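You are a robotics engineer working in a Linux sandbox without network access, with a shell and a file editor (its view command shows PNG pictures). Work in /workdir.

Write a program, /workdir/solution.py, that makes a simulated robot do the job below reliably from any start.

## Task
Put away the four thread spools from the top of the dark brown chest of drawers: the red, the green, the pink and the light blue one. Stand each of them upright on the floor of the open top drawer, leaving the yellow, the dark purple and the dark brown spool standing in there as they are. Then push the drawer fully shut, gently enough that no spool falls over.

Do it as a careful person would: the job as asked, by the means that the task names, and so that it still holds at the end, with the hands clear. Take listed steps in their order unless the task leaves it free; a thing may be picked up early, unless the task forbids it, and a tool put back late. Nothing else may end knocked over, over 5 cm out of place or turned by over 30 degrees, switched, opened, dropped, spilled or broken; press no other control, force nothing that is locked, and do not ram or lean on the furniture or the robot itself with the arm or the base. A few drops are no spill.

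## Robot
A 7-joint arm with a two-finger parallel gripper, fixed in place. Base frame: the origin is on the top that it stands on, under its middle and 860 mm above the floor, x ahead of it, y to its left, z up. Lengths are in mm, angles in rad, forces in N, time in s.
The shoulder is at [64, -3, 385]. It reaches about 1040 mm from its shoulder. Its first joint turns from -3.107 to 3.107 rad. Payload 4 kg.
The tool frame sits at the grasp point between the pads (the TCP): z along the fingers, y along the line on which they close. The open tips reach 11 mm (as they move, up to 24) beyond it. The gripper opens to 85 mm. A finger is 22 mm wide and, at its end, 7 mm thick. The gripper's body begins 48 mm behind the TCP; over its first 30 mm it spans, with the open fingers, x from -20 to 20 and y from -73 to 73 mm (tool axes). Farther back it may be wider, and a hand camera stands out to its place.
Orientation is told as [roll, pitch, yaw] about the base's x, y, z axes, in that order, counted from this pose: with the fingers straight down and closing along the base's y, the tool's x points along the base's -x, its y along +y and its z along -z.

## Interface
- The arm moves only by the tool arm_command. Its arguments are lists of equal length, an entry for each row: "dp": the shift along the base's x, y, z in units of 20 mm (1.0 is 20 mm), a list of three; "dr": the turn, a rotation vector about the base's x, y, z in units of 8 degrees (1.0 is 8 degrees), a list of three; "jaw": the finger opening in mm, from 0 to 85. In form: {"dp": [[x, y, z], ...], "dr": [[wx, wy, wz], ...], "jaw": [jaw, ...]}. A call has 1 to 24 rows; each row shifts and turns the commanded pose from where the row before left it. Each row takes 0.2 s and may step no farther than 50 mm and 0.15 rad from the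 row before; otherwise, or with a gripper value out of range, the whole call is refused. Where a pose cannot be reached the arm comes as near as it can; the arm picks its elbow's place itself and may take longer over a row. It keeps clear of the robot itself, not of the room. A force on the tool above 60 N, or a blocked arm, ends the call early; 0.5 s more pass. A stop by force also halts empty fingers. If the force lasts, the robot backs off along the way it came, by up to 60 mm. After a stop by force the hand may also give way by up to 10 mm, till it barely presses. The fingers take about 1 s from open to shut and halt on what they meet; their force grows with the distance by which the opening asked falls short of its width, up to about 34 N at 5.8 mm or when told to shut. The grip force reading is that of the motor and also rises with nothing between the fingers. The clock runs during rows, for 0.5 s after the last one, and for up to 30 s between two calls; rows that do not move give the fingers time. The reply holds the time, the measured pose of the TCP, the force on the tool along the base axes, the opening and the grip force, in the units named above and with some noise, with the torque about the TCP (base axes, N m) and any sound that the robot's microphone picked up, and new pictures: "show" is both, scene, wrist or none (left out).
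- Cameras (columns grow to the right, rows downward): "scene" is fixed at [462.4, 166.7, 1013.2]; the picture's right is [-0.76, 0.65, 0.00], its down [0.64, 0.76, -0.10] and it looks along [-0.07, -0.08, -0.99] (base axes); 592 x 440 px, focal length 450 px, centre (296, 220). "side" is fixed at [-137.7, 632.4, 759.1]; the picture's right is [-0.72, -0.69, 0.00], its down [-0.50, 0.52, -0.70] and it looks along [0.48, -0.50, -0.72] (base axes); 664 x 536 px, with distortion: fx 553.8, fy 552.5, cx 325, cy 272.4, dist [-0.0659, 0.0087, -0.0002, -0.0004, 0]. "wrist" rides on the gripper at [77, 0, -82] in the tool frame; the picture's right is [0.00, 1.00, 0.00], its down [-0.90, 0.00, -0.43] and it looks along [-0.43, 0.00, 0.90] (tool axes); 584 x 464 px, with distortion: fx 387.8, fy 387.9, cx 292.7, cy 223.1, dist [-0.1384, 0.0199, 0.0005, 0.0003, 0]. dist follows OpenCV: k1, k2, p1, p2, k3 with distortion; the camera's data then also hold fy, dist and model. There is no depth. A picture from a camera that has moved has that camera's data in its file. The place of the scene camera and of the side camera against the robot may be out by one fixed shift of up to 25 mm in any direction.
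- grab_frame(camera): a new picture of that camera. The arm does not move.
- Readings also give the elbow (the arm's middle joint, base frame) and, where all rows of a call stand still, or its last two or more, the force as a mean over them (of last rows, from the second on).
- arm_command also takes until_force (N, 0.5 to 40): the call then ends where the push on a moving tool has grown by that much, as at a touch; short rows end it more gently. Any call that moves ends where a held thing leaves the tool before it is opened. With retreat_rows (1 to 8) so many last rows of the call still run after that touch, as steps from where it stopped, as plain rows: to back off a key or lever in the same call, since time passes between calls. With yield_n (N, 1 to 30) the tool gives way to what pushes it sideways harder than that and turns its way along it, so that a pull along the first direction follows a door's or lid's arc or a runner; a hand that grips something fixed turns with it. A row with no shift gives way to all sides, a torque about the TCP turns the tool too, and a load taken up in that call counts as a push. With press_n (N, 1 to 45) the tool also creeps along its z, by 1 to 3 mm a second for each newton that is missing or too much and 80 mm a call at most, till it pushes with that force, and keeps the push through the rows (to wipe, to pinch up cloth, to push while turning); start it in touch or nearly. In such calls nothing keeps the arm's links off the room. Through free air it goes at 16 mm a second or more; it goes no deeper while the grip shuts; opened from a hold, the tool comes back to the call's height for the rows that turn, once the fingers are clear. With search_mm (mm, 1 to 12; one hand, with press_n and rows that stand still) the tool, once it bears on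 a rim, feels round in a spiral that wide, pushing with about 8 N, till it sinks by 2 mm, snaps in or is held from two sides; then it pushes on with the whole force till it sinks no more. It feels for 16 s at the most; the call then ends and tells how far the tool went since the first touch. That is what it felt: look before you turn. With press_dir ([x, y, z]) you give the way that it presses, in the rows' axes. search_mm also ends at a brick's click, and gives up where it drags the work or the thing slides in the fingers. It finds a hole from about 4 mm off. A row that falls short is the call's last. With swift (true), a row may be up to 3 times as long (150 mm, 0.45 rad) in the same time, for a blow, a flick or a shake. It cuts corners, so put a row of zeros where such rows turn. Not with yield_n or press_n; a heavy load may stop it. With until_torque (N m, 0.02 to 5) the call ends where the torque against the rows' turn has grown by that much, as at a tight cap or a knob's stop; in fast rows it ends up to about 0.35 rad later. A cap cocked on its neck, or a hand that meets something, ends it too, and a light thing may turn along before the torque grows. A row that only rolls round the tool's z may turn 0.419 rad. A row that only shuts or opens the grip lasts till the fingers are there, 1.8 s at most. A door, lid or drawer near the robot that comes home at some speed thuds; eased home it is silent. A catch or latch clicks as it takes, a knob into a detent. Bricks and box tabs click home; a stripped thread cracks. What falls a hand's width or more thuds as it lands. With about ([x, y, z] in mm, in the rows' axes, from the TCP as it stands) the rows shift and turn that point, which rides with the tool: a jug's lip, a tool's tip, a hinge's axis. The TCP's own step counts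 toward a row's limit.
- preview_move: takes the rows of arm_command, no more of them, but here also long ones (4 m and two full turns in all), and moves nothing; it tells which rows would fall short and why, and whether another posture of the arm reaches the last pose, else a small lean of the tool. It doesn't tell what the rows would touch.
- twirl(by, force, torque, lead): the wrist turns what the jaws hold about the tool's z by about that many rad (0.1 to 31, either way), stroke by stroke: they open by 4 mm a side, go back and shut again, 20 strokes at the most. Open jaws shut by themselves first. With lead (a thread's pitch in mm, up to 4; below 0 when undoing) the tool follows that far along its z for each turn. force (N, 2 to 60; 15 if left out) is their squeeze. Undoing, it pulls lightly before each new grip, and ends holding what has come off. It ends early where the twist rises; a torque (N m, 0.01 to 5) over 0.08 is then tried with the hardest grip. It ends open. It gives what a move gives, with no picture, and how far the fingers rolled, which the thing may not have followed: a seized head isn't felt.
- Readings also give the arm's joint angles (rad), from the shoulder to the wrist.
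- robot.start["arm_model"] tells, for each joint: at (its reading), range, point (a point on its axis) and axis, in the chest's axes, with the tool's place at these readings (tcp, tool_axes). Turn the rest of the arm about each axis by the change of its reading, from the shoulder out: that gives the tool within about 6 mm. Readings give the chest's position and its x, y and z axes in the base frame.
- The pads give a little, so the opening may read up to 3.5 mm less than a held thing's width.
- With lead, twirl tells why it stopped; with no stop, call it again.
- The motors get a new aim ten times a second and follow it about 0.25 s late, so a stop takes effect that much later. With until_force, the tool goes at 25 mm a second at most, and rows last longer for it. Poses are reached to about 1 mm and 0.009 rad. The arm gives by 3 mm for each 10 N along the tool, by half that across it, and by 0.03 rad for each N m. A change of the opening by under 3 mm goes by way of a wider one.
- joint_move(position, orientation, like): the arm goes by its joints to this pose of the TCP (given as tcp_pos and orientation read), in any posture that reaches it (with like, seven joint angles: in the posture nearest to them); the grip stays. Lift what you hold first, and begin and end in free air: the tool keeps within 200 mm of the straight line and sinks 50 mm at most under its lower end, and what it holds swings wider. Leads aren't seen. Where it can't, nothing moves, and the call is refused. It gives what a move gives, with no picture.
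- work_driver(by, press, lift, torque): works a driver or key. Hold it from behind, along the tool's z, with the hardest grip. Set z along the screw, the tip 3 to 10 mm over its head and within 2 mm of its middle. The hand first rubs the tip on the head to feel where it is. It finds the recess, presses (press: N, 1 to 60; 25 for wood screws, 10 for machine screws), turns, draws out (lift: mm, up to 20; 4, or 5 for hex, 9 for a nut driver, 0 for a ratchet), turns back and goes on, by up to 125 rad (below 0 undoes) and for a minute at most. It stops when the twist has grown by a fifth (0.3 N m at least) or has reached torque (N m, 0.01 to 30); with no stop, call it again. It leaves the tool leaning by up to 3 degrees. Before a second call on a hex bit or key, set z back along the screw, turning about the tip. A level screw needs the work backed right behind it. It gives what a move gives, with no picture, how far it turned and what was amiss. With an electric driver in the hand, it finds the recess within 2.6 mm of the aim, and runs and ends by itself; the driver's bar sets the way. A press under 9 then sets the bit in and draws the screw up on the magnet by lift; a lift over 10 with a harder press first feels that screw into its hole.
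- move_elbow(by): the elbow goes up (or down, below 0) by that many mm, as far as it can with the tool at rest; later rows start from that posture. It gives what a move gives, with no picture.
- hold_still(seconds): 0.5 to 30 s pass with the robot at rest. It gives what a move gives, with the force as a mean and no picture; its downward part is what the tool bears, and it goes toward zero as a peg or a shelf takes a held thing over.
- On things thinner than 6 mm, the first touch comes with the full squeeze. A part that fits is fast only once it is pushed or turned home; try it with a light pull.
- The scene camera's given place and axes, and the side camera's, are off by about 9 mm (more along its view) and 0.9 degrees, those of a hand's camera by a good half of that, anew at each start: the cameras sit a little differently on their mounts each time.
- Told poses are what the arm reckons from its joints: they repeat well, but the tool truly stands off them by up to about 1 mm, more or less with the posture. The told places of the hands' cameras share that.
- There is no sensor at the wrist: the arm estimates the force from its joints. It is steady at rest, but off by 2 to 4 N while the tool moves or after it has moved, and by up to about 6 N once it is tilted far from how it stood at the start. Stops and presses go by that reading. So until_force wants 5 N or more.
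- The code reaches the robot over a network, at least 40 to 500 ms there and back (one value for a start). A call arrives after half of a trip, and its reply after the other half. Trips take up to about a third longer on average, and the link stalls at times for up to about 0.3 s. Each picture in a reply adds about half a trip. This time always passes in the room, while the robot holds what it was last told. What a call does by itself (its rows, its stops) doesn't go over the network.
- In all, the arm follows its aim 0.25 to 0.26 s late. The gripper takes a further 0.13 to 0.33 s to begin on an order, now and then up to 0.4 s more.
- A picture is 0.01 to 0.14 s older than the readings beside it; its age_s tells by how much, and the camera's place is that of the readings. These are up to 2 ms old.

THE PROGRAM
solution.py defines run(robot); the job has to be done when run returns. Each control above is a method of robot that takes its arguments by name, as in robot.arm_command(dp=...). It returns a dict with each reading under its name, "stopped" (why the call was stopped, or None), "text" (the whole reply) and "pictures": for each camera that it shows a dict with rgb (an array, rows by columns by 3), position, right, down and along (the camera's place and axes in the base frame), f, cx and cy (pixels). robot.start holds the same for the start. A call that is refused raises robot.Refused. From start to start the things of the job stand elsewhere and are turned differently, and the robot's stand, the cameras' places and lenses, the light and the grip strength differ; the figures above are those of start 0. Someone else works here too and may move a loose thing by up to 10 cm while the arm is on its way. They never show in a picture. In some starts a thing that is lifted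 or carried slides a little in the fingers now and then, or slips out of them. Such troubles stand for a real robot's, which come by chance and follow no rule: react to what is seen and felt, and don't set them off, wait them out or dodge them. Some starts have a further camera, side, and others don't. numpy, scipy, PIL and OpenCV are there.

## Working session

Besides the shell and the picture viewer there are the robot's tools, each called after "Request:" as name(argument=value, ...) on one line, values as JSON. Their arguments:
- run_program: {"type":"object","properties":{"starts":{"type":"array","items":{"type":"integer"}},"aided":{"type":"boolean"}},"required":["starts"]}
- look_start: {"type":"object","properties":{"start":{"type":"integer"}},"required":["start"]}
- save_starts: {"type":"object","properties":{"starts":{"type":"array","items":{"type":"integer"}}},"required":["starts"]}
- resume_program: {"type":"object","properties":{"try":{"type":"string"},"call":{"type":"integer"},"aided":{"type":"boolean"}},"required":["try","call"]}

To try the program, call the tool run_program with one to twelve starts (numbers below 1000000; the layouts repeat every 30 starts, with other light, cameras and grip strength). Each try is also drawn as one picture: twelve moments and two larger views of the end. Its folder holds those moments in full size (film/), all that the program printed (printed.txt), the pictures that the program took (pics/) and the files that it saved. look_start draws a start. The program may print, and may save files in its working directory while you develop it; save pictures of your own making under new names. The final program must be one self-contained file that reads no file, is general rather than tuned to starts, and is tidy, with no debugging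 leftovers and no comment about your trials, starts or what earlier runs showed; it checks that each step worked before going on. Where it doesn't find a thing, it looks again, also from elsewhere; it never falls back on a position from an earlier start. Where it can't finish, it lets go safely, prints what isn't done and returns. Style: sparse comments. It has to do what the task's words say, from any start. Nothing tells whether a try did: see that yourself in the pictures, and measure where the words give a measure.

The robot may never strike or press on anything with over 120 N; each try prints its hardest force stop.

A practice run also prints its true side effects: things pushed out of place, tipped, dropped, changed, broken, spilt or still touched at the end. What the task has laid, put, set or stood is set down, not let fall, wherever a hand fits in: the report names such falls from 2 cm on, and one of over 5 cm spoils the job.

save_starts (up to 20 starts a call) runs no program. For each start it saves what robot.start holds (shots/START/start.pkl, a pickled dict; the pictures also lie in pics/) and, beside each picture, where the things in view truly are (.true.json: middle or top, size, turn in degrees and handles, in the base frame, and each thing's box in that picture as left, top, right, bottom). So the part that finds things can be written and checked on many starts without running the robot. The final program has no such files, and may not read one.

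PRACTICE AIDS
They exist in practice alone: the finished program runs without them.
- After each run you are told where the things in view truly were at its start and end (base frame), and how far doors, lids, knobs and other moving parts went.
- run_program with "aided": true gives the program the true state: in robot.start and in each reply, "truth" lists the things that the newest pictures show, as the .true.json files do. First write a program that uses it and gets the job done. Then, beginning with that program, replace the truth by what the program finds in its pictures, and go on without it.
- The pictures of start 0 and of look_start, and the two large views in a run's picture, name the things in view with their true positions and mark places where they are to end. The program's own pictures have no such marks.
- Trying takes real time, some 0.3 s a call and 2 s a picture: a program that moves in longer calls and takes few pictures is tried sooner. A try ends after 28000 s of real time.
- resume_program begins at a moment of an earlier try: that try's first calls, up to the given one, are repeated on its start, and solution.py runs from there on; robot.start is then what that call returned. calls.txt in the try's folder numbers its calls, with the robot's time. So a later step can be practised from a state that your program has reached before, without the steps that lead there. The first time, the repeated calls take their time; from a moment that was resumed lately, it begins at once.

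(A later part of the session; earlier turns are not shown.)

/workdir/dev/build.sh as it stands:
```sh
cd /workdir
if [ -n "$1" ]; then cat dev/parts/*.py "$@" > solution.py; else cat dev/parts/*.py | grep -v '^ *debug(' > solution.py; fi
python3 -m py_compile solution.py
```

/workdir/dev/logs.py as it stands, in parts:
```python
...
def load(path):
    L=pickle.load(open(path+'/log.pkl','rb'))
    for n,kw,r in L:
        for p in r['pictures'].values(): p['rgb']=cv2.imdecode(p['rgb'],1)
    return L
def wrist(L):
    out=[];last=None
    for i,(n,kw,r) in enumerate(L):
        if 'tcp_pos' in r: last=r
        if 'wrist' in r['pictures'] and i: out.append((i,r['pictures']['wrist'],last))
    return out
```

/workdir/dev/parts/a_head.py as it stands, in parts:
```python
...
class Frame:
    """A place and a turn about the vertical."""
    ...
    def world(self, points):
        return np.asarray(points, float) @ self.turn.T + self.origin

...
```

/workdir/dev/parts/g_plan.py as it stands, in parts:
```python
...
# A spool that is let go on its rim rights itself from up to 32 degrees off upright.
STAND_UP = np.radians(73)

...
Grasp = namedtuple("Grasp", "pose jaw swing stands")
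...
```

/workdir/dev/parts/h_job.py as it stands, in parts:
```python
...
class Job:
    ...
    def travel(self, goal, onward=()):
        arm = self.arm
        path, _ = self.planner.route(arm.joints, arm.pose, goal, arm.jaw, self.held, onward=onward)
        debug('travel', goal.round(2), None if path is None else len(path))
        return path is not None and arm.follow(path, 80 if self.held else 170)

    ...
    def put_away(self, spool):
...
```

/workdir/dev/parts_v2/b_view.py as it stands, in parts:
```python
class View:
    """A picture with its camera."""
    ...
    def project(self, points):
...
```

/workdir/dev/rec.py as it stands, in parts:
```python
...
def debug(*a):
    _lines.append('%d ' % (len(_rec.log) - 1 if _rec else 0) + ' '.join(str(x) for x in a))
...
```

```bash
cd /workdir && grep -v "note\|travel\|hover shift\|at grasp\|width" runs/010_start14/debug.txt | cut -c1-230 | tail -42; echo; grep -v "note\|travel\|hover shift\|at grasp\|width" runs/010_start9/debug.txt | cut -c1-200 | head -50
```

```text
2 regroup
16 bearings 302.0 [dark brown[182, 254, -194], dark purple[292, 164, -194], yellow[562, 234, -194], green[634, 84, 22], pink[671, 16, 22], red[744, -29, 22], light blue[774, 34, 22]]
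16 put_away green[634, 84, 22] Grasp(pose=array([633.93588804,  84.40157914,  29.        ,   5.75958653,   0.        ]), jaw=50, swing=0.0, stands=True)
24   setting [ 437.08  236.43 -187.23    5.76    0.  ]
28 ['heard: thud']
29 INJECTED DROP [436.5, 235.9, -27.8]
29 recover
29   lost near green[436, 236, -7]
39 search [dark brown[183, 254, -194], dark purple[293, 164, -194], yellow[563, 234, -194], pink[671, 17, 22], red[744, -28, 22], light blue[774, 35, 22], green[573, 195, -203]@-0.52]
39 put_away green[573, 195, -203]@-0.52 Grasp(pose=array([ 569.53097804,  188.79993279, -191.09756458,    1.05579633,    0.        ]), jaw=58, swing=0.0, stands=False)
47   setting [ 347.18  229.38 -191.14    1.57    0.  ]
51 INJECTED DROP [451.2, 210.2, -100.5]
51 recover
51   lost near green[497, 208, -118]@-0.35
61 search [dark brown[183, 254, -194], dark purple[293, 164, -194], yellow[563, 234, -194], pink[671, 17, 22], red[744, -29, 22], light blue[774, 35, 22], green[550, 188, -203]@-0.29]
61 put_away green[550, 188, -203]@-0.29 Grasp(pose=array([ 549.16753814,  185.83523868, -190.22790475,    1.28579633,    0.08726646]), jaw=58, swing=0.0, stands=False)
69   setting [ 345.86  234.58 -189.2     1.57    0.09]
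73   touch [ 0.2  0.4  2.1 -0.   0. ] 44.9
76 put_away green[348, 238, -203]@0.00 Grasp(pose=array([ 348.79742202,  238.13024292, -189.02050639,    0.        ,    0.61086524]), jaw=42, swing=np.float64(-1.2740903539558606), stands=True)
84   setting [ 424.92  243.18 -185.59    5.76   -0.66]
88   touch [-0.4  1.   1.5 -6.3  0. ] 25.9
91 put_away light blue[774, 35, 22] Grasp(pose=array([774.02480307,  34.53248326,  29.        ,   0.78539816,   0.        ]), jaw=50, swing=0.0, stands=True)
99   setting [ 331.87  251.62 -188.5     1.05    0.  ]
103 INJECTED DROP [621.5, 108.1, 68.6]
103 recover
103   lost near light blue[662, 88, 72]
113 search [dark brown[183, 254, -194], dark purple[293, 164, -194], yellow[563, 234, -194], pink[671, 16, 22], red[744, -29, 22], green[428, 245, -194], light blue[599, 59, 14]@-2.51]
113 put_away light blue[599, 59, 14]@-2.51 Grasp(pose=array([598.98804461,  58.95310009,  28.26710358,   0.63      ,  -0.52359878]), jaw=42, swing=np.float64(1.2740903539558606), stands=True)
121   setting [ 344.96  281.15 -186.25   -0.      0.75]
126   touch [ 0.8  0.4 -0.1  0.   0. ] 25.9
129 put_away pink[671, 16, 22] Grasp(pose=array([671.06974393,  15.64453657,  29.        ,   1.83259571,   0.13962634]), jaw=50, swing=0.0, stands=True)
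138   setting [ 661.96  235.72 -186.7     2.09    0.14]
143   touch [-0.2  0.2 -0.1  0.   0. ] 25.9
146 put_away red[744, -29, 22] Grasp(pose=array([743.93043722, -28.73823091,  29.        ,   0.26179939,   0.        ]), jaw=50, swing=0.0, stands=True)
155   setting [ 271.47  251.67 -189.4     0.52    0.  ]
161   touch [-0.2 -0.7 -4.   0.  -0. ] 25.7
168 search [dark brown[183, 254, -194], dark purple[293, 164, -194], yellow[563, 234, -194], green[428, 245, -194], light blue[345, 282, -194], pink[663, 239, -194], red[273, 253, -194]]
171 ['heard: click']
171   push 0.7 True stopped in row 16: the force on the tool changed by as much as was asked; the commanded pose now lies on the row's line, as far along as the tool got [-1.0, 2.0, 0.2]

2 regroup
16 bearings 301.0 [red[297, 230, 22], dark brown[-50, 305, -194], dark purple[91, 320, -194], yellow[232, 560, -194], green[405, 470, 22], pink[217, 235, 22], light blue[363, 213, 22]]
16 put_away green[405, 470, 22] Grasp(pose=array([404.87447046, 469.52109495,  29.        ,   1.30899694,   0.        ]), jaw=50, swing=0.0, stands=True)
24   setting [ 141.96  471.75 -187.86    1.31    0.  ]
29   touch [ 0.2  0.4 -0.3 -0.  -0. ] 27.1
32 put_away pink[217, 235, 22] Grasp(pose=array([216.7207019 , 234.81258258,  29.        ,   0.52359878,   0.        ]), jaw=50, swing=0.0, stands=True)
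40   setting [  78.07  408.34 -187.7     6.55    0.  ]
45   touch [-0.1 -0.  -0.7 -6.3  0. ] 27.7
48 put_away red[297, 230, 22] Grasp(pose=array([296.63233387, 229.55407305,  29.        ,   6.02138592,   0.        ]), jaw=50, swing=0.0, stands=True)
55 put_away red[296, 230, 22] Grasp(pose=array([296.39639962, 230.15920003,  29.        ,   6.02138592,   0.        ]), jaw=50, swing=0.0, stands=True)
57 vacated red[296, 230, 22]
65 search [dark brown[-50, 306, -194], dark purple[91, 320, -194], yellow[232, 560, -194], light blue[363, 213, 22], green[143, 472, -194], pink[78, 408, -194], red[358, 304, 22]]
65 put_away red[358, 304, 22] Grasp(pose=array([357.53467744, 304.06953458,  29.        ,   1.83259571,   0.13962634]), jaw=50, swing=0.0, stands=True)
73   setting [ 299.57  631.71 -187.66    2.88    0.14]
77 ['heard: thud']
78 INJECTED DROP [298.8, 630.6, -78.8]
78 recover
78   lost near red[300, 631, -42]
90 search [dark brown[-49, 306, -194], dark purple[91, 320, -194], yellow[232, 560, -194], light blue[363, 213, 22], green[144, 473, -194], pink[79, 408, -194], red[275, 665, -203]@2.38]
90 put_away red[275, 665, -203]@2.38 Grasp(pose=array([ 276.17845864,  666.26485318, -188.74668255,    7.09398163,   -0.34906585]), jaw=58, swing=0.0, stands=False)
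98   setting [ 277.34  654.15 -188.11    2.36   -0.35]
102   touch [-0.7  0.3  0.2 -0.   0. ] 44.9
105 put_away red[281, 651, -203]@-2.37 Grasp(pose=array([ 280.41601149,  650.68572245, -188.73289642,    0.77      ,   -0.52359878]), jaw=42, swing=np.float64(1.2740903539558606), stands=True)
113   setting [ 351.06  648.48 -186.78    3.4     0.75]
116 ['heard: thud']
117 INJECTED DROP [283.6, 593.1, -81.8]
117 recover
117   lost near red[268, 608, -113]@-2.36
121 regroup
131 search [dark brown[-49, 307, -194], dark purple[91, 320, -194], yellow[232, 560, -194], light blue[363, 213, 22], green[144, 472, -194], pink[79, 408, -194], red[321, 626, -203]@-2.36]
131 put_away red[321, 626, -203]@-2.36 Grasp(pose=array([ 320.91916319,  625.60888495, -188.73289642,    0.785     ,   -0.52359878]), jaw=42, swing=np.float64(1.2740903539558606), stands=True)
139   setting [ 351.84  649.63 -186.75    3.4     0.75]
143 INJECTED DROP [292.5, 600.6, -97.6]
143 recover
143   lost near red[293, 596, -115]@-1.48
156 search [dark brown[-49, 306, -194], dark purple[91, 320, -194], yellow[232, 561, -194], light blue[363, 213, 22], green[144, 473, -194], pink[79, 408, -194], red[330, 567, -203]@-0.97]
156 put_away red[330, 567, -203]@-0.97 Grasp(pose=array([ 327.26918406,  571.13275165, -189.54297021,    2.17159265,    0.17453293]), jaw=40, swing=0.0, stands=False)
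164   setting [ -11.13  383.4  -189.66    3.93    0.17]
169   touch [ 0.6  0.2 -0.  -6.3  0. ] 25.7
172 put_away red[-6, 386, -203]@0.78 Grasp(pose=array([  -6.25139431,  386.38966926, -188.73289642,    0.775     ,    0.52359878]), jaw=42, swing=np.float64(-1.2740903539558606), stands=True)
181   setting [ 332.74  663.99 -186.7     0.79   -0.75]
186   touch [-0.   0.8 -0.3  0.  -0. ] 26.1
189 regroup
191 put_away light blue[363, 213, 22] Grasp(pose=array([363.19488823, 213.30342242,  29.        ,   3.14159265,   0.13962634]), jaw=50, swing=0.0, stands=True)
199   setting [ 321.84  567.5  -188.18    2.88    0.14]
204   touch [-0.2  1.  -0.6 -0.  -0. ] 27.1
211 search [dark brown[-49, 306, -194], dark purple[91, 321, -194], yellow[233, 560, -194], green[145, 472, -194], pink[80, 408, -194], red[336, 665, -194], light blue[321, 568, -194]]
217 ['heard: click']
217   push 2.8 True stopped in row 16: the force on the tool changed by as much as was asked; the commanded pose now lies on the row's line, as far along as the tool got [0.6, 0.8, 1.7]
```

View /workdir/runs/010_start14/film.png

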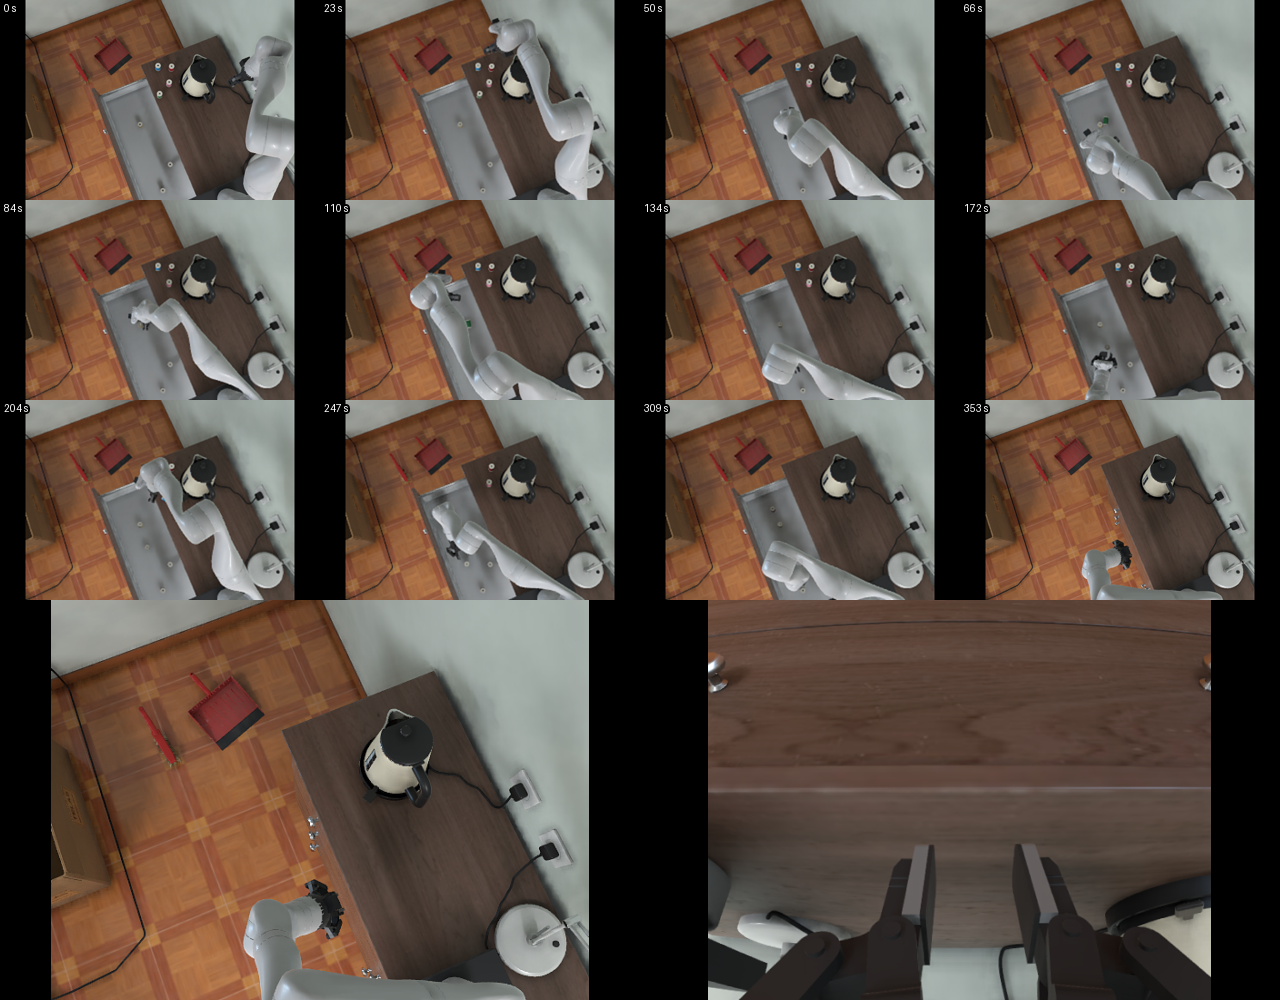

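```bash
cd /workdir && ls runs/010_start14/film runs/010_start14; tail -8 runs/010_start14/calls.txt | cut -c1-200; python3 - <<'E'
import pickle
for run in ('010_start14','009_start3'):
    log=pickle.load(open('runs/%s/log.pkl'%run,'rb'))
    for i in range(len(log)-7,len(log)):
        n,kw,r=log[i]
        print(i,n,len(kw.get('dp',[])),kw.get('until_force'),r.get('time'),r.get('tcp_pos'),r.get('orientation'),r.get('wrist_force'),str(r.get('stopped'))[:50],[l for l in r['text'].split('\n') if 'heard' in l],[ (t.get('name'),{k:v for k,v in t.items() if 'slid' in k or 'joint' in k}) for t in r.get('truth',[]) if 'drawer' in str(t.get('name'))][:2])
    print()
E
```

```text
runs/010_start14:
calls.txt
debug.txt
film
film.png
log.pkl
pics
printed.txt
solution.py

runs/010_start14/film:
00_0s.png
01_23s.png
02_50s.png
03_66s.png
04_84s.png
05_110s.png
06_134s.png
07_172s.png
08_204s.png
09_247s.png
10_309s.png
11_353s.png
166 322.7 s grab_frame
167 325.6 s arm_command
168 325.7 s grab_frame
169 331.5 s arm_command
170 345.0 s arm_command
171 348.9 s arm_command
172 351.0 s arm_command
173 353.3 s arm_command
167 arm_command 9 None 325.6 [620.9, 251.0, 289.2] [0.003, 0.199, 2.646] [-0.5, -0.5, -0.5] None [] []
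168 grab_frame 0 None None None None None None [] []
169 arm_command 24 None 331.5 [352.3, 456.7, -71.3] [0.002, -0.503, -1.581] [-0.8, -0.3, 1.5] None [] []
170 arm_command 19 30 345.0 [351.9, 145.7, -70.6] [0.002, -0.477, -1.571] [-1.3, 16.2, 1.2] None [] [('top chest drawer', {}), ('middle chest drawer', {})]
171 arm_command 19 10 348.9 [352.0, 120.8, -70.5] [0.003, -0.482, -1.571] [-1.0, 2.0, 0.2] stopped in row 16: the force on the tool changed b ['heard: click'] []
172 arm_command 7 None 351.0 [351.7, 165.9, -70.4] [0.005, -0.484, -1.569] [0.7, -1.3, -0.3] None [] []
173 arm_command 8 None 353.3 [351.9, 165.9, 89.6] [-0.005, -0.478, -1.565] [-0.7, 0.4, -0.9] None [] []

119 arm_command 9 None 236.0 [618.0, 249.2, 290.2] [0.002, 0.194, 2.637] [-1.3, -1.8, -0.1] None [] [('top chest drawer inside', {}), ('top chest drawer', {})]
120 grab_frame 0 None None None None None None [] [('top chest drawer inside', {}), ('top chest drawer', {})]
121 arm_command 24 None 241.8 [348.0, 454.9, -72.9] [-0.005, -0.494, -1.569] [-0.7, -1.0, 2.2] None [] [('top chest drawer inside', {}), ('top chest drawer', {})]
122 arm_command 19 30 255.3 [347.6, 145.6, -71.6] [0.006, -0.475, -1.573] [-3.2, 13.3, -0.9] None [] [('top chest drawer', {}), ('middle chest drawer', {})]
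123 arm_command 20 10 259.2 [347.9, 120.7, -71.5] [0.002, -0.483, -1.571] [-2.4, 1.0, 1.9] stopped in row 16: the force on the tool changed b ['heard: click'] [('top chest drawer', {}), ('middle chest drawer', {})]
124 arm_command 7 None 261.2 [347.6, 165.8, -71.9] [0.002, -0.485, -1.569] [-1.2, -0.6, 0.2] None [] [('top chest drawer', {}), ('middle chest drawer', {})]
125 arm_command 8 None 263.4 [348.0, 165.9, 88.9] [0.002, -0.484, -1.569] [-1.0, 0.1, 0.3] None [] [('top chest drawer', {})]
```

```bash
cd /workdir && cat > solution.py <<'E'
def run(robot):
    r = robot.arm_command(dp=[[0, 1.5, 0.6]] * 8, dr=[[0, 0, 0]] * 8, jaw=[30] * 8, show="both")
    print([(t.get("name"), t.get("middle")) for t in r.get("truth", []) if "drawer" in str(t.get("name"))])
E
```

```text
(no output)
```

Request:
resume_program(try="010_start14", call=173, aided=true)

```text
start 14: the program ran to its end; ended at 357 s after 1 calls; force stops 0; side effects: spool green tipped; picture: runs/011_start14/film.png
truly, at the start (base frame, mm): thread spool middle [742.0, -29.0, 23.0], turned 39.0 degrees; top chest drawer inside top [350.0, 193.0, -217.0], turned 180.0 degrees; thread spool middle [632.0, 84.0, 23.0], turned -155.0 degrees; thread spool middle [772.0, 34.0, 23.0], turned -177.0 degrees; thread spool middle [669.0, 16.0, 23.0], turned -109.0 degrees; top chest drawer middle [350.0, 256.0, -169.0], slid to 300.0 (shut 0.0, open 343.0); kettle lid middle [614.0, -121.0, 215.0], turned to -0.0 degrees (shut 0.0, open 82.0); kettle base plug middle [420.0, -338.0, 140.0], turned 180.0 degrees; kettle middle [586.0, -120.0, 114.0], turned 180.0 degrees; kettle base cord middle [478.0, -286.0, 23.0]; desk lamp plug middle [270.0, -338.0, 140.0], turned 180.0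 degrees; kettle base middle [618.0, -120.0, 12.0], turned 180.0 degrees; kettle switch middle [562.0, -24.0, 38.0], turned to 0.0 degrees (shut 0.0, open 14.0); desk lamp cord middle [198.0, -226.0, 38.0]
truly, at the end (base frame, mm): 
truly, parts that move: top chest drawer slides from 0 (shut) to 343 (open) mm: 300 at the start, 25 to 300 on the way, 25 at the end; kettle lid turns from 0 (shut) to 82 (open) degrees: -0 at the start, -0 to -0 on the way, -0 at the end; kettle switch turns from 0 (shut) to 14 (open) degrees: 0 at the start, 0 to 0 on the way, 0 at the end; middle chest drawer slides from 0 (shut) to 343 (open) mm: 0 at the start, 0 to 0 on the way, 0 at the end
[]
```

```bash
cd /workdir && ls runs/011_start14/pics && python3 - <<'E'
import glob,json,cv2,numpy as np,sys
sys.path.insert(0,'dev')
exec(''.join(open(f).read() for f in sorted(glob.glob('/workdir/dev/parts/[a-b]_*.py'))))
f=sorted(glob.glob('runs/011_start14/pics/*wrist.png'))[-1]
im=cv2.imread(f); c=json.load(open(f[:-4]+'.json')); c['rgb']=im[...,::-1].copy(); v=View(c)
T=Frame(350,110,0)
big=cv2.resize(im,None,fx=2,fy=2,interpolation=cv2.INTER_CUBIC)
for (vv,z,col) in ((0,0,(0,255,0)),(0,-22,(0,255,0)),(13,-27,(0,0,255)),(-12,-250,(255,255,0)),(13,-250,(0,0,255))):
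    for u in (-330,-120,0,120,330):
        p=v.project(T.world([u,vv,z]))*2+0.5; cv2.circle(big,tuple(p.round().astype(int).tolist()),3,col,-1)
cv2.imwrite('/tmp/end14.png',big)
E
```

```text
211_scene.json
211_scene.png
211_wrist.json
211_wrist.png
```

View /tmp/end14.png

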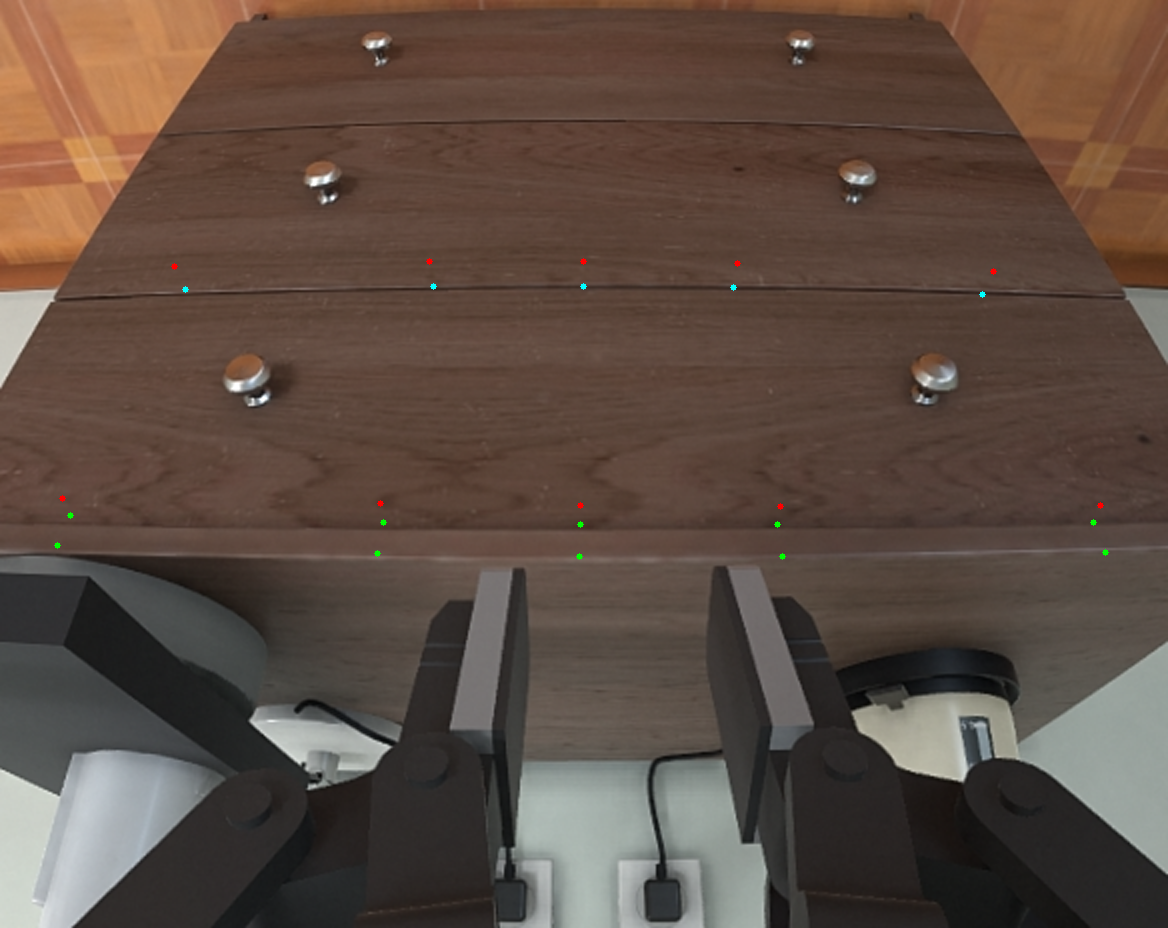

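```bash
cd /workdir && grep -v "note\|travel\|hover shift\|at grasp\|width" runs/010_start7/debug.txt | sed 's/Grasp(pose=array//; s/dark brown[^]]*], //; s/dark purple[^]]*], //; s/yellow[^]]*], //' | cut -c1-190 | head -40; python3 - <<'E'
import pickle
for run in ('010_start14','010_start9'):
    log=pickle.load(open('/workdir/runs/%s/log.pkl'%run,'rb')); last=None
    for i,(n,kw,r) in enumerate(log):
        o=[(t['middle'],t.get('tilt'),t.get('turn'), {k:v for k,v in t.items() if k not in('middle','tilt','turn','name','size','box','handles')}) for t in r.get('truth',[]) if t['name']=='thread spool' and t.get('tilt',0)>20]
        if o and str(o)!=last and n=='grab_frame' and i%3==0: print(run,i,o); last=str(o)
E
```

```text
2 regroup
16 bearings 301.0 [green[367, 11, 22], red[472, 77, 22], pink[525, 92, 22], light blue[679, 52, 22]]
16 put_away pink[525, 92, 22] ([525.26323566,  92.20956938,  29.        ,   0.26179939,   0.        ]), jaw=50, swing=0.0, stands=True)
24   setting [ 385.8   233.68 -188.17    0.52    0.  ]
27 ['heard: thud']
28 INJECTED DROP [422.4, 195.9, 26.8]
28 recover
28   lost near pink[450, 167, 42]
38 search [green[366, 10, 22], red[473, 77, 22], light blue[679, 52, 22], pink[416, 187, -203]@3.02]
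38 put_away pink[416, 187, -203]@3.02 ([ 415.6464626 ,  186.99232078, -188.73289642,    6.15818531,   -0.52359878]), jaw=42, swing=np.float64(1.2740903539558606), stands=True)
47   setting [ 308.92  233.01 -187.3    -0.      0.75]
51   touch [ 0.2  0.5 -1.7  0.   0. ] 26.0
54 put_away red[473, 77, 22] ([472.61759839,  77.05841476,  29.        ,   0.26179939,   0.        ]), jaw=50, swing=0.0, stands=True)
62   setting [ 401.04  233.24 -187.5     0.52    0.  ]
66   touch [ 0.1 -0.  -0.7  0.  -0. ] 27.9
69 put_away light blue[679, 52, 22] ([679.0509292 ,  52.05029885,  29.        ,   0.        ,   0.        ]), jaw=50, swing=0.0, stands=True)
77   setting [ 219.52  248.58 -187.82   -0.      0.  ]
82   touch [-1.1 -0.9 -0.5  0.   0. ] 27.2
85 put_away green[366, 10, 22] ([366.32800523,  10.258424  ,  29.        ,   0.        ,   0.        ]), jaw=50, swing=0.0, stands=True)
93   setting [ 610.62  232.97 -187.87    1.05    0.  ]
97 ['heard: thud, thud']
98 INJECTED DROP [611.6, 232.9, 43.8]
98 recover
98   lost near green[606, 230, 54]
106 search [pink[307, 232, -194], red[403, 231, -194], light blue[222, 246, -194], green[696, 339, -203]@0.93]
106 regroup
108 put_away green[696, 339, -203]@0.93 None
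112 search [pink[307, 232, -194], red[403, 231, -194], light blue[221, 246, -194], green[695, 339, -203]@0.96]
112 regroup
114 put_away green[695, 339, -203]@0.96 None
118 search [pink[307, 232, -194], red[402, 231, -194], light blue[221, 247, -194], green[695, 339, -203]@0.97]
118 regroup
120 put_away green[695, 339, -203]@0.97 None
124 search [pink[307, 232, -194], red[403, 231, -194], light blue[222, 247, -194], green[696, 339, -203]@0.95]
128 search [pink[307, 232, -194], red[402, 231, -194], light blue[222, 247, -194], green[695, 339, -203]@0.97]Traceback (most recent call last):
  File "<stdin>", line 5, in <module>
KeyError: 'middle'
```

```bash
cd /workdir && python3 - <<'E'
import pickle
log=pickle.load(open('/workdir/runs/010_start7/log.pkl','rb'))
print([t for t in log[38][2].get('truth',[]) if t['name']=='thread spool'][:2])
for i in list(range(24,32))+list(range(40,55)):
    n,kw,r=log[i]
    o=[({k:v for k,v in t.items() if k in('middle','top','tilt','turn','centre','position')}) for t in r.get('truth',[]) if t['name']=='thread spool' and 'pink' in str(t)]
    print(i,n,len(kw.get('dp',[])),kw.get('jaw',[None])[-1],r.get('time'),r.get('tcp_pos'),r.get('grip_width'),r.get('wrist_force'),o)
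E
```

```text
[{'name': 'thread spool', 'centre': [471.0, 79.0, 23.0], 'size': [28.0, 28.0, 45.0], 'yaw': 12.0, 'tilt': 0, 'foot_top_z': [0.0, 45.0]}, {'name': 'thread spool', 'centre': [365.0, 12.0, 23.0], 'size': [28.0, 28.0, 45.0], 'yaw': -162.0, 'tilt': 0, 'foot_top_z': [0.0, 45.0]}]
24 arm_command 9 18.0 42.8 [525.0, 91.3, 104.5] 27.2 [0.3, -0.8, -2.1] []
25 arm_command 8 18.0 45.1 [460.0, 158.3, 55.3] 27.2 [1.1, 0.4, -3.0] []
26 arm_command 2 18.0 46.1 [459.7, 157.8, 55.6] 27.2 [1.6, -0.3, -2.6] []
27 arm_command 4 45.0 47.5 [422.5, 195.9, 27.2] 45.2 [2.2, -1.1, -1.8] []
28 arm_command 1 18.0 48.8 [422.4, 195.9, 26.8] 18.1 [2.9, -1.1, -2.0] []
29 arm_command 1 50.0 50.2 [422.4, 195.9, 26.7] 50.0 [2.8, -1.8, -1.7] []
30 hold_still 0 None 53.7 [422.4, 195.9, 26.7] 50.0 [1.8, -1.0, -1.7] []
31 grab_frame 0 None None None None None []
40 arm_command 15 42.0 72.2 [378.1, 191.7, -124.0] 42.4 [1.0, 1.7, -2.0] []
41 grab_frame 0 None None None None None []
42 arm_command 1 42.0 73.2 [377.1, 191.5, -123.3] 42.4 [1.6, 0.0, -2.4] []
43 arm_command 4 42.0 74.6 [392.6, 189.8, -150.0] 42.4 [1.0, -0.1, -3.0] []
44 arm_command 8 42.0 77.2 [415.0, 186.2, -188.9] 42.4 [0.9, 0.3, -0.8] []
45 grab_frame 0 None None None None None []
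46 arm_command 1 18.0 79.1 [414.9, 186.2, -188.8] 26.0 [1.1, 0.8, -1.4] []
47 arm_command 9 18.0 81.5 [377.5, 191.6, -123.7] 26.0 [1.3, 0.7, -1.9] []
48 arm_command 23 18.0 86.9 [308.7, 233.5, -81.6] 26.0 [2.5, -2.6, -1.6] []
49 grab_frame 0 None None None None None []
50 arm_command 8 18.0 89.3 [307.9, 232.9, -162.8] 26.0 [4.2, -2.1, -2.6] []
51 arm_command 11 18.0 92.0 [309.1, 233.5, -189.0] 26.0 [1.5, -2.4, -1.7] []
52 arm_command 1 42.0 93.2 [309.1, 233.5, -189.1] 42.0 [3.3, -0.7, -2.2] []
53 arm_command 8 42.0 95.3 [360.8, 233.1, -134.2] 42.0 [3.2, -2.8, -2.3] []
54 grab_frame 0 None None None None None []
```

```bash
cd /workdir && python3 - <<'E'
import pickle,numpy as np
for run,rng in (('010_start7',list(range(24,34))+list(range(44,56))),('010_start14',list(range(26,33))+[49,50,51,52,53]+list(range(70,76))+list(range(86,91))+list(range(101,106))+list(range(123,129)))):
  log=pickle.load(open('/workdir/runs/%s/log.pkl'%run,'rb')); prev=set()
  for i in rng:
    n,kw,r=log[i]
    cur=[(tuple(t['centre']),t['tilt'],t['yaw']) for t in r.get('truth',[]) if t['name']=='thread spool']
    print(run[4:],i,n[:4],r.get('grip_width'),[c for c in cur if c not in prev][:2]); prev|=set(cur)
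E
```

```text
start7 24 arm_ 27.2 [((471.0, 79.0, 23.0), 0, 12.0), ((365.0, 12.0, 23.0), 0, -162.0)]
start7 25 arm_ 27.2 [((459.0, 158.0, 49.0), 0, -36.0), ((130.0, 253.0, -195.0), 0, 150.0)]
start7 26 arm_ 27.2 [((461.0, 158.0, 50.0), 15, -37.0)]
start7 27 arm_ 45.2 [((413.0, 190.0, -204.0), 90, 82.0)]
start7 28 arm_ 18.1 [((414.0, 189.0, -204.0), 90, 82.0)]
start7 29 arm_ 50.0 []
start7 30 hold 50.0 []
start7 31 grab None []
start7 32 arm_ 50.0 []
start7 33 arm_ 85.1 []
start7 44 arm_ 42.4 []
start7 45 grab None []
start7 46 arm_ 26.0 [((413.0, 187.0, -204.0), 90, 83.0)]
start7 47 arm_ 26.0 [((376.0, 192.0, -139.0), 90, 83.0)]
start7 48 arm_ 26.0 [((293.0, 234.0, -85.0), 17, 69.0)]
start7 49 grab None [((293.0, 233.0, -85.0), 17, 69.0)]
start7 50 arm_ 26.0 [((292.0, 233.0, -166.0), 17, 69.0)]
start7 51 arm_ 26.0 [((293.0, 233.0, -192.0), 17, 69.0)]
start7 52 arm_ 42.0 [((305.0, 234.0, -195.0), 0, 68.0)]
start7 53 arm_ 42.0 []
start7 54 grab None []
start7 55 arm_ 50.0 []
start14 26 arm_ 27.6 [((742.0, -29.0, 23.0), 0, 39.0), ((438.0, 233.0, -5.0), 0, -154.0)]
start14 27 arm_ 27.6 [((441.0, 233.0, -5.0), 14, -154.0)]
start14 28 arm_ 45.1 [((571.0, 193.0, -203.0), 91, -123.0)]
start14 29 arm_ 18.5 [((570.0, 193.0, -204.0), 90, -119.0)]
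start14 30 arm_ 50.4 []
start14 31 hold 50.4 []
start14 32 grab None []
start14 49 arm_ 44.9 [((513.0, 208.0, -119.0), 90, -110.0)]
start14 50 arm_ 44.9 [((547.0, 187.0, -204.0), 90, -105.0), ((561.0, 233.0, -195.0), 0, 8.0)]
start14 51 arm_ 17.5 []
start14 52 arm_ 50.9 []
start14 53 hold 50.9 []
start14 70 arm_ 44.9 [((346.0, 234.0, -99.0), 90, -90.0)]
start14 71 grab None []
start14 72 arm_ 44.9 [((346.0, 235.0, -181.0), 90, -91.0)]
start14 73 arm_ 44.9 [((346.0, 236.0, -204.0), 90, -91.0)]
start14 74 arm_ 58.3 [((346.0, 236.0, -204.0), 90, -90.0)]
start14 75 arm_ 58.3 []
start14 86 grab None [((435.0, 237.0, -89.0), 164, 174.0)]
start14 87 arm_ 25.9 [((437.0, 236.0, -169.0), 163, 174.0)]
start14 88 arm_ 25.9 [((437.0, 237.0, -192.0), 163, 174.0)]
start14 89 arm_ 42.0 [((425.0, 244.0, -195.0), 180, 173.0)]
start14 90 arm_ 42.0 []
start14 101 arm_ 28.1 [((674.0, 79.0, 76.0), 14, -175.0)]
start14 102 arm_ 44.9 [((598.0, 59.0, 13.0), 90, -56.0)]
start14 103 arm_ 17.5 []
start14 104 arm_ 49.7 []
start14 105 hold 49.7 []
start14 123 arm_ 25.9 [((326.0, 281.0, -86.0), 26, -69.0)]
start14 124 grab None []
start14 125 arm_ 25.9 [((326.0, 281.0, -167.0), 26, -70.0)]
start14 126 arm_ 25.9 []
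start14 127 arm_ 42.0 []
start14 128 arm_ 42.0 []
```

```bash
cd /workdir && python3 - <<'E'
import pickle,numpy as np
for run,rng in (('010_start14',list(range(117,130))),):
  log=pickle.load(open('/workdir/runs/%s/log.pkl'%run,'rb')); prev=set()
  for i in rng:
    n,kw,r=log[i]
    cur=[(tuple(t['centre']),t['tilt'],t['yaw']) for t in r.get('truth',[]) if t['name']=='thread spool']
    print(run[4:],i,n[:4],r.get('tcp_pos'),r.get('orientation'),r.get('grip_width'),[c for c in cur if c not in prev and c[1]>0][:2],len(cur)); prev|=set(cur)
E
cat > dev/rim.py <<'E'


_fam = grasp_families
def grasp_families(spool):
    return [(g._replace(swing=-0.3) if spool.upright else g, m) for g, m in _fam(spool)]
Job.shut_drawer = lambda self: None
E
sh dev/build.sh dev/rec.py dev/rim.py
```

```text
start14 117 arm_ [580.6, 47.4, 67.8] [-0.005, 0.522, -2.564] 42.5 [((425.0, 244.0, -195.0), 180, 173.0), ((598.0, 59.0, 13.0), 90, -56.0)] 6
start14 118 arm_ [598.4, 58.0, 28.0] [0.002, 0.525, -2.569] 42.5 [] 6
start14 119 grab None None None [] 6
start14 120 arm_ [598.3, 57.8, 28.3] [0.002, 0.525, -2.569] 25.9 [((598.0, 58.0, 13.0), 90, -58.0)] 6
start14 121 arm_ [567.4, 38.0, 92.8] [0.002, 0.525, -2.569] 25.9 [((567.0, 38.0, 74.0), 99, -61.0)] 6
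start14 122 arm_ [376.4, 194.4, 93.0] [-0.002, -0.571, -3.054] 25.9 [((359.0, 193.0, 85.0), 36, -67.0)] 7
start14 123 arm_ [344.7, 280.7, -80.9] [-0.005, -0.75, -3.136] 25.9 [((326.0, 281.0, -86.0), 26, -69.0)] 7
start14 124 grab None None None [] 7
start14 125 arm_ [344.6, 281.1, -161.7] [-0.004, -0.751, 3.137] 25.9 [((326.0, 281.0, -167.0), 26, -70.0)] 7
start14 126 arm_ [345.8, 281.5, -186.4] [0.0, -0.752, -3.138] 25.9 [] 0
start14 127 arm_ [344.6, 280.8, -186.2] [0.0, -0.752, -3.138] 42.0 [] 0
start14 128 arm_ [396.1, 280.7, -131.7] [-0.002, -0.752, -3.138] 42.0 [] 0
start14 129 grab None None None [] 0
```

Request:
run_program(starts=[7], aided=true)

```text
start 7: the program ran to its end; ended at 186 s after 96 calls; force stops 0; side effects: none; picture: runs/012_start7/film.png
truly, at the start (base frame, mm): thread spool middle [471.0, 79.0, 23.0], turned 12.0 degrees; top chest drawer inside top [300.0, 193.0, -217.0], turned 180.0 degrees; thread spool middle [365.0, 12.0, 23.0], turned -162.0 degrees; thread spool middle [678.0, 54.0, 23.0], turned -167.0 degrees; thread spool middle [524.0, 94.0, 23.0], turned -42.0 degrees; top chest drawer middle [300.0, 256.0, -169.0], slid to 300.0 (shut 0.0, open 343.0); kettle lid middle [564.0, -121.0, 215.0], turned to -0.0 degrees (shut 0.0, open 82.0); kettle middle [536.0, -120.0, 114.0], turned 180.0 degrees; kettle base plug middle [370.0, -338.0, 140.0], turned 180.0 degrees; kettle switch middle [512.0, -24.0, 38.0], turned to 0.0 degrees (shut 0.0, open 14.0); kettle base middle [568.0, -120.0, 12.0], turned 180.0 degrees; kettle base cord middle [428.0, -286.0, 23.0]; desk lamp plug middle [220.0, -338.0, 140.0], turned 180.0 degrees
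truly, at the end (base frame, mm): thread spool middle [394.0, 233.0, -195.0], turned 23.0 degrees; top chest drawer inside top [300.0, 193.0, -217.0], turned 180.0 degrees; thread spool middle [215.0, 289.0, -195.0], turned -38.0 degrees; thread spool middle [300.0, 246.0, -195.0], turned 169.0 degrees; thread spool middle [621.0, 239.0, -195.0], turned -82.0 degrees; top chest drawer middle [300.0, 256.0, -169.0], slid to 300.0 (shut 0.0, open 343.0); kettle switch middle [512.0, -24.0, 38.0], turned to 0.0 degrees (shut 0.0, open 14.0); kettle lid middle [564.0, -121.0, 215.0], turned to -0.0 degrees (shut 0.0, open 82.0); kettle middle [536.0, -120.0, 114.0], turned 180.0 degrees
truly, parts that move: top chest drawer slides from 0 (shut) to 343 (open) mm: 300 at the start, 300 to 300 on the way, 300 at the end; kettle lid turns from 0 (shut) to 82 (open) degrees: -0 at the start, -0 to -0 on the way, -0 at the end; kettle switch turns from 0 (shut) to 14 (open) degrees: 0 at the start, 0 to 0 on the way, 0 at the end; middle chest drawer slides from 0 (shut) to 343 (open) mm: 0 at the start, 0 to 0 on the way, 0 at the end
The spools stand in the drawer, and it is shut.
```

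```bash
cd /workdir && sed -i 's/STAND_UP = np.radians(73)/STAND_UP = np.radians(75)/' dev/parts/g_plan.py && sh dev/build.sh dev/rec.py && cat > dev/brief.sh <<'E'
# usage: sh dev/brief.sh runs/013_*
for r in "$@"; do echo "== $r"; grep -v "^[0-9]* *note\|travel.* [0-9]$\|hover shift \[ *-\?[0-2]\.[0-9]* *-\?[0-2]\.\|at grasp True [a-z]\|width 2[4-9]\|setting \[\|touch\|put_away.*swing=0.0, stands=True\|bearings\|click\|^2 regroup" $r/debug.txt | sed 's/Grasp(pose=array//; s/dark brown[^]]*-194\], //; s/dark purple[^]]*-194\], //; s/yellow[^]]*-194\], //; s/stopped in row.*got//' | cut -c1-170; done
E
```

```text
(no output)
```

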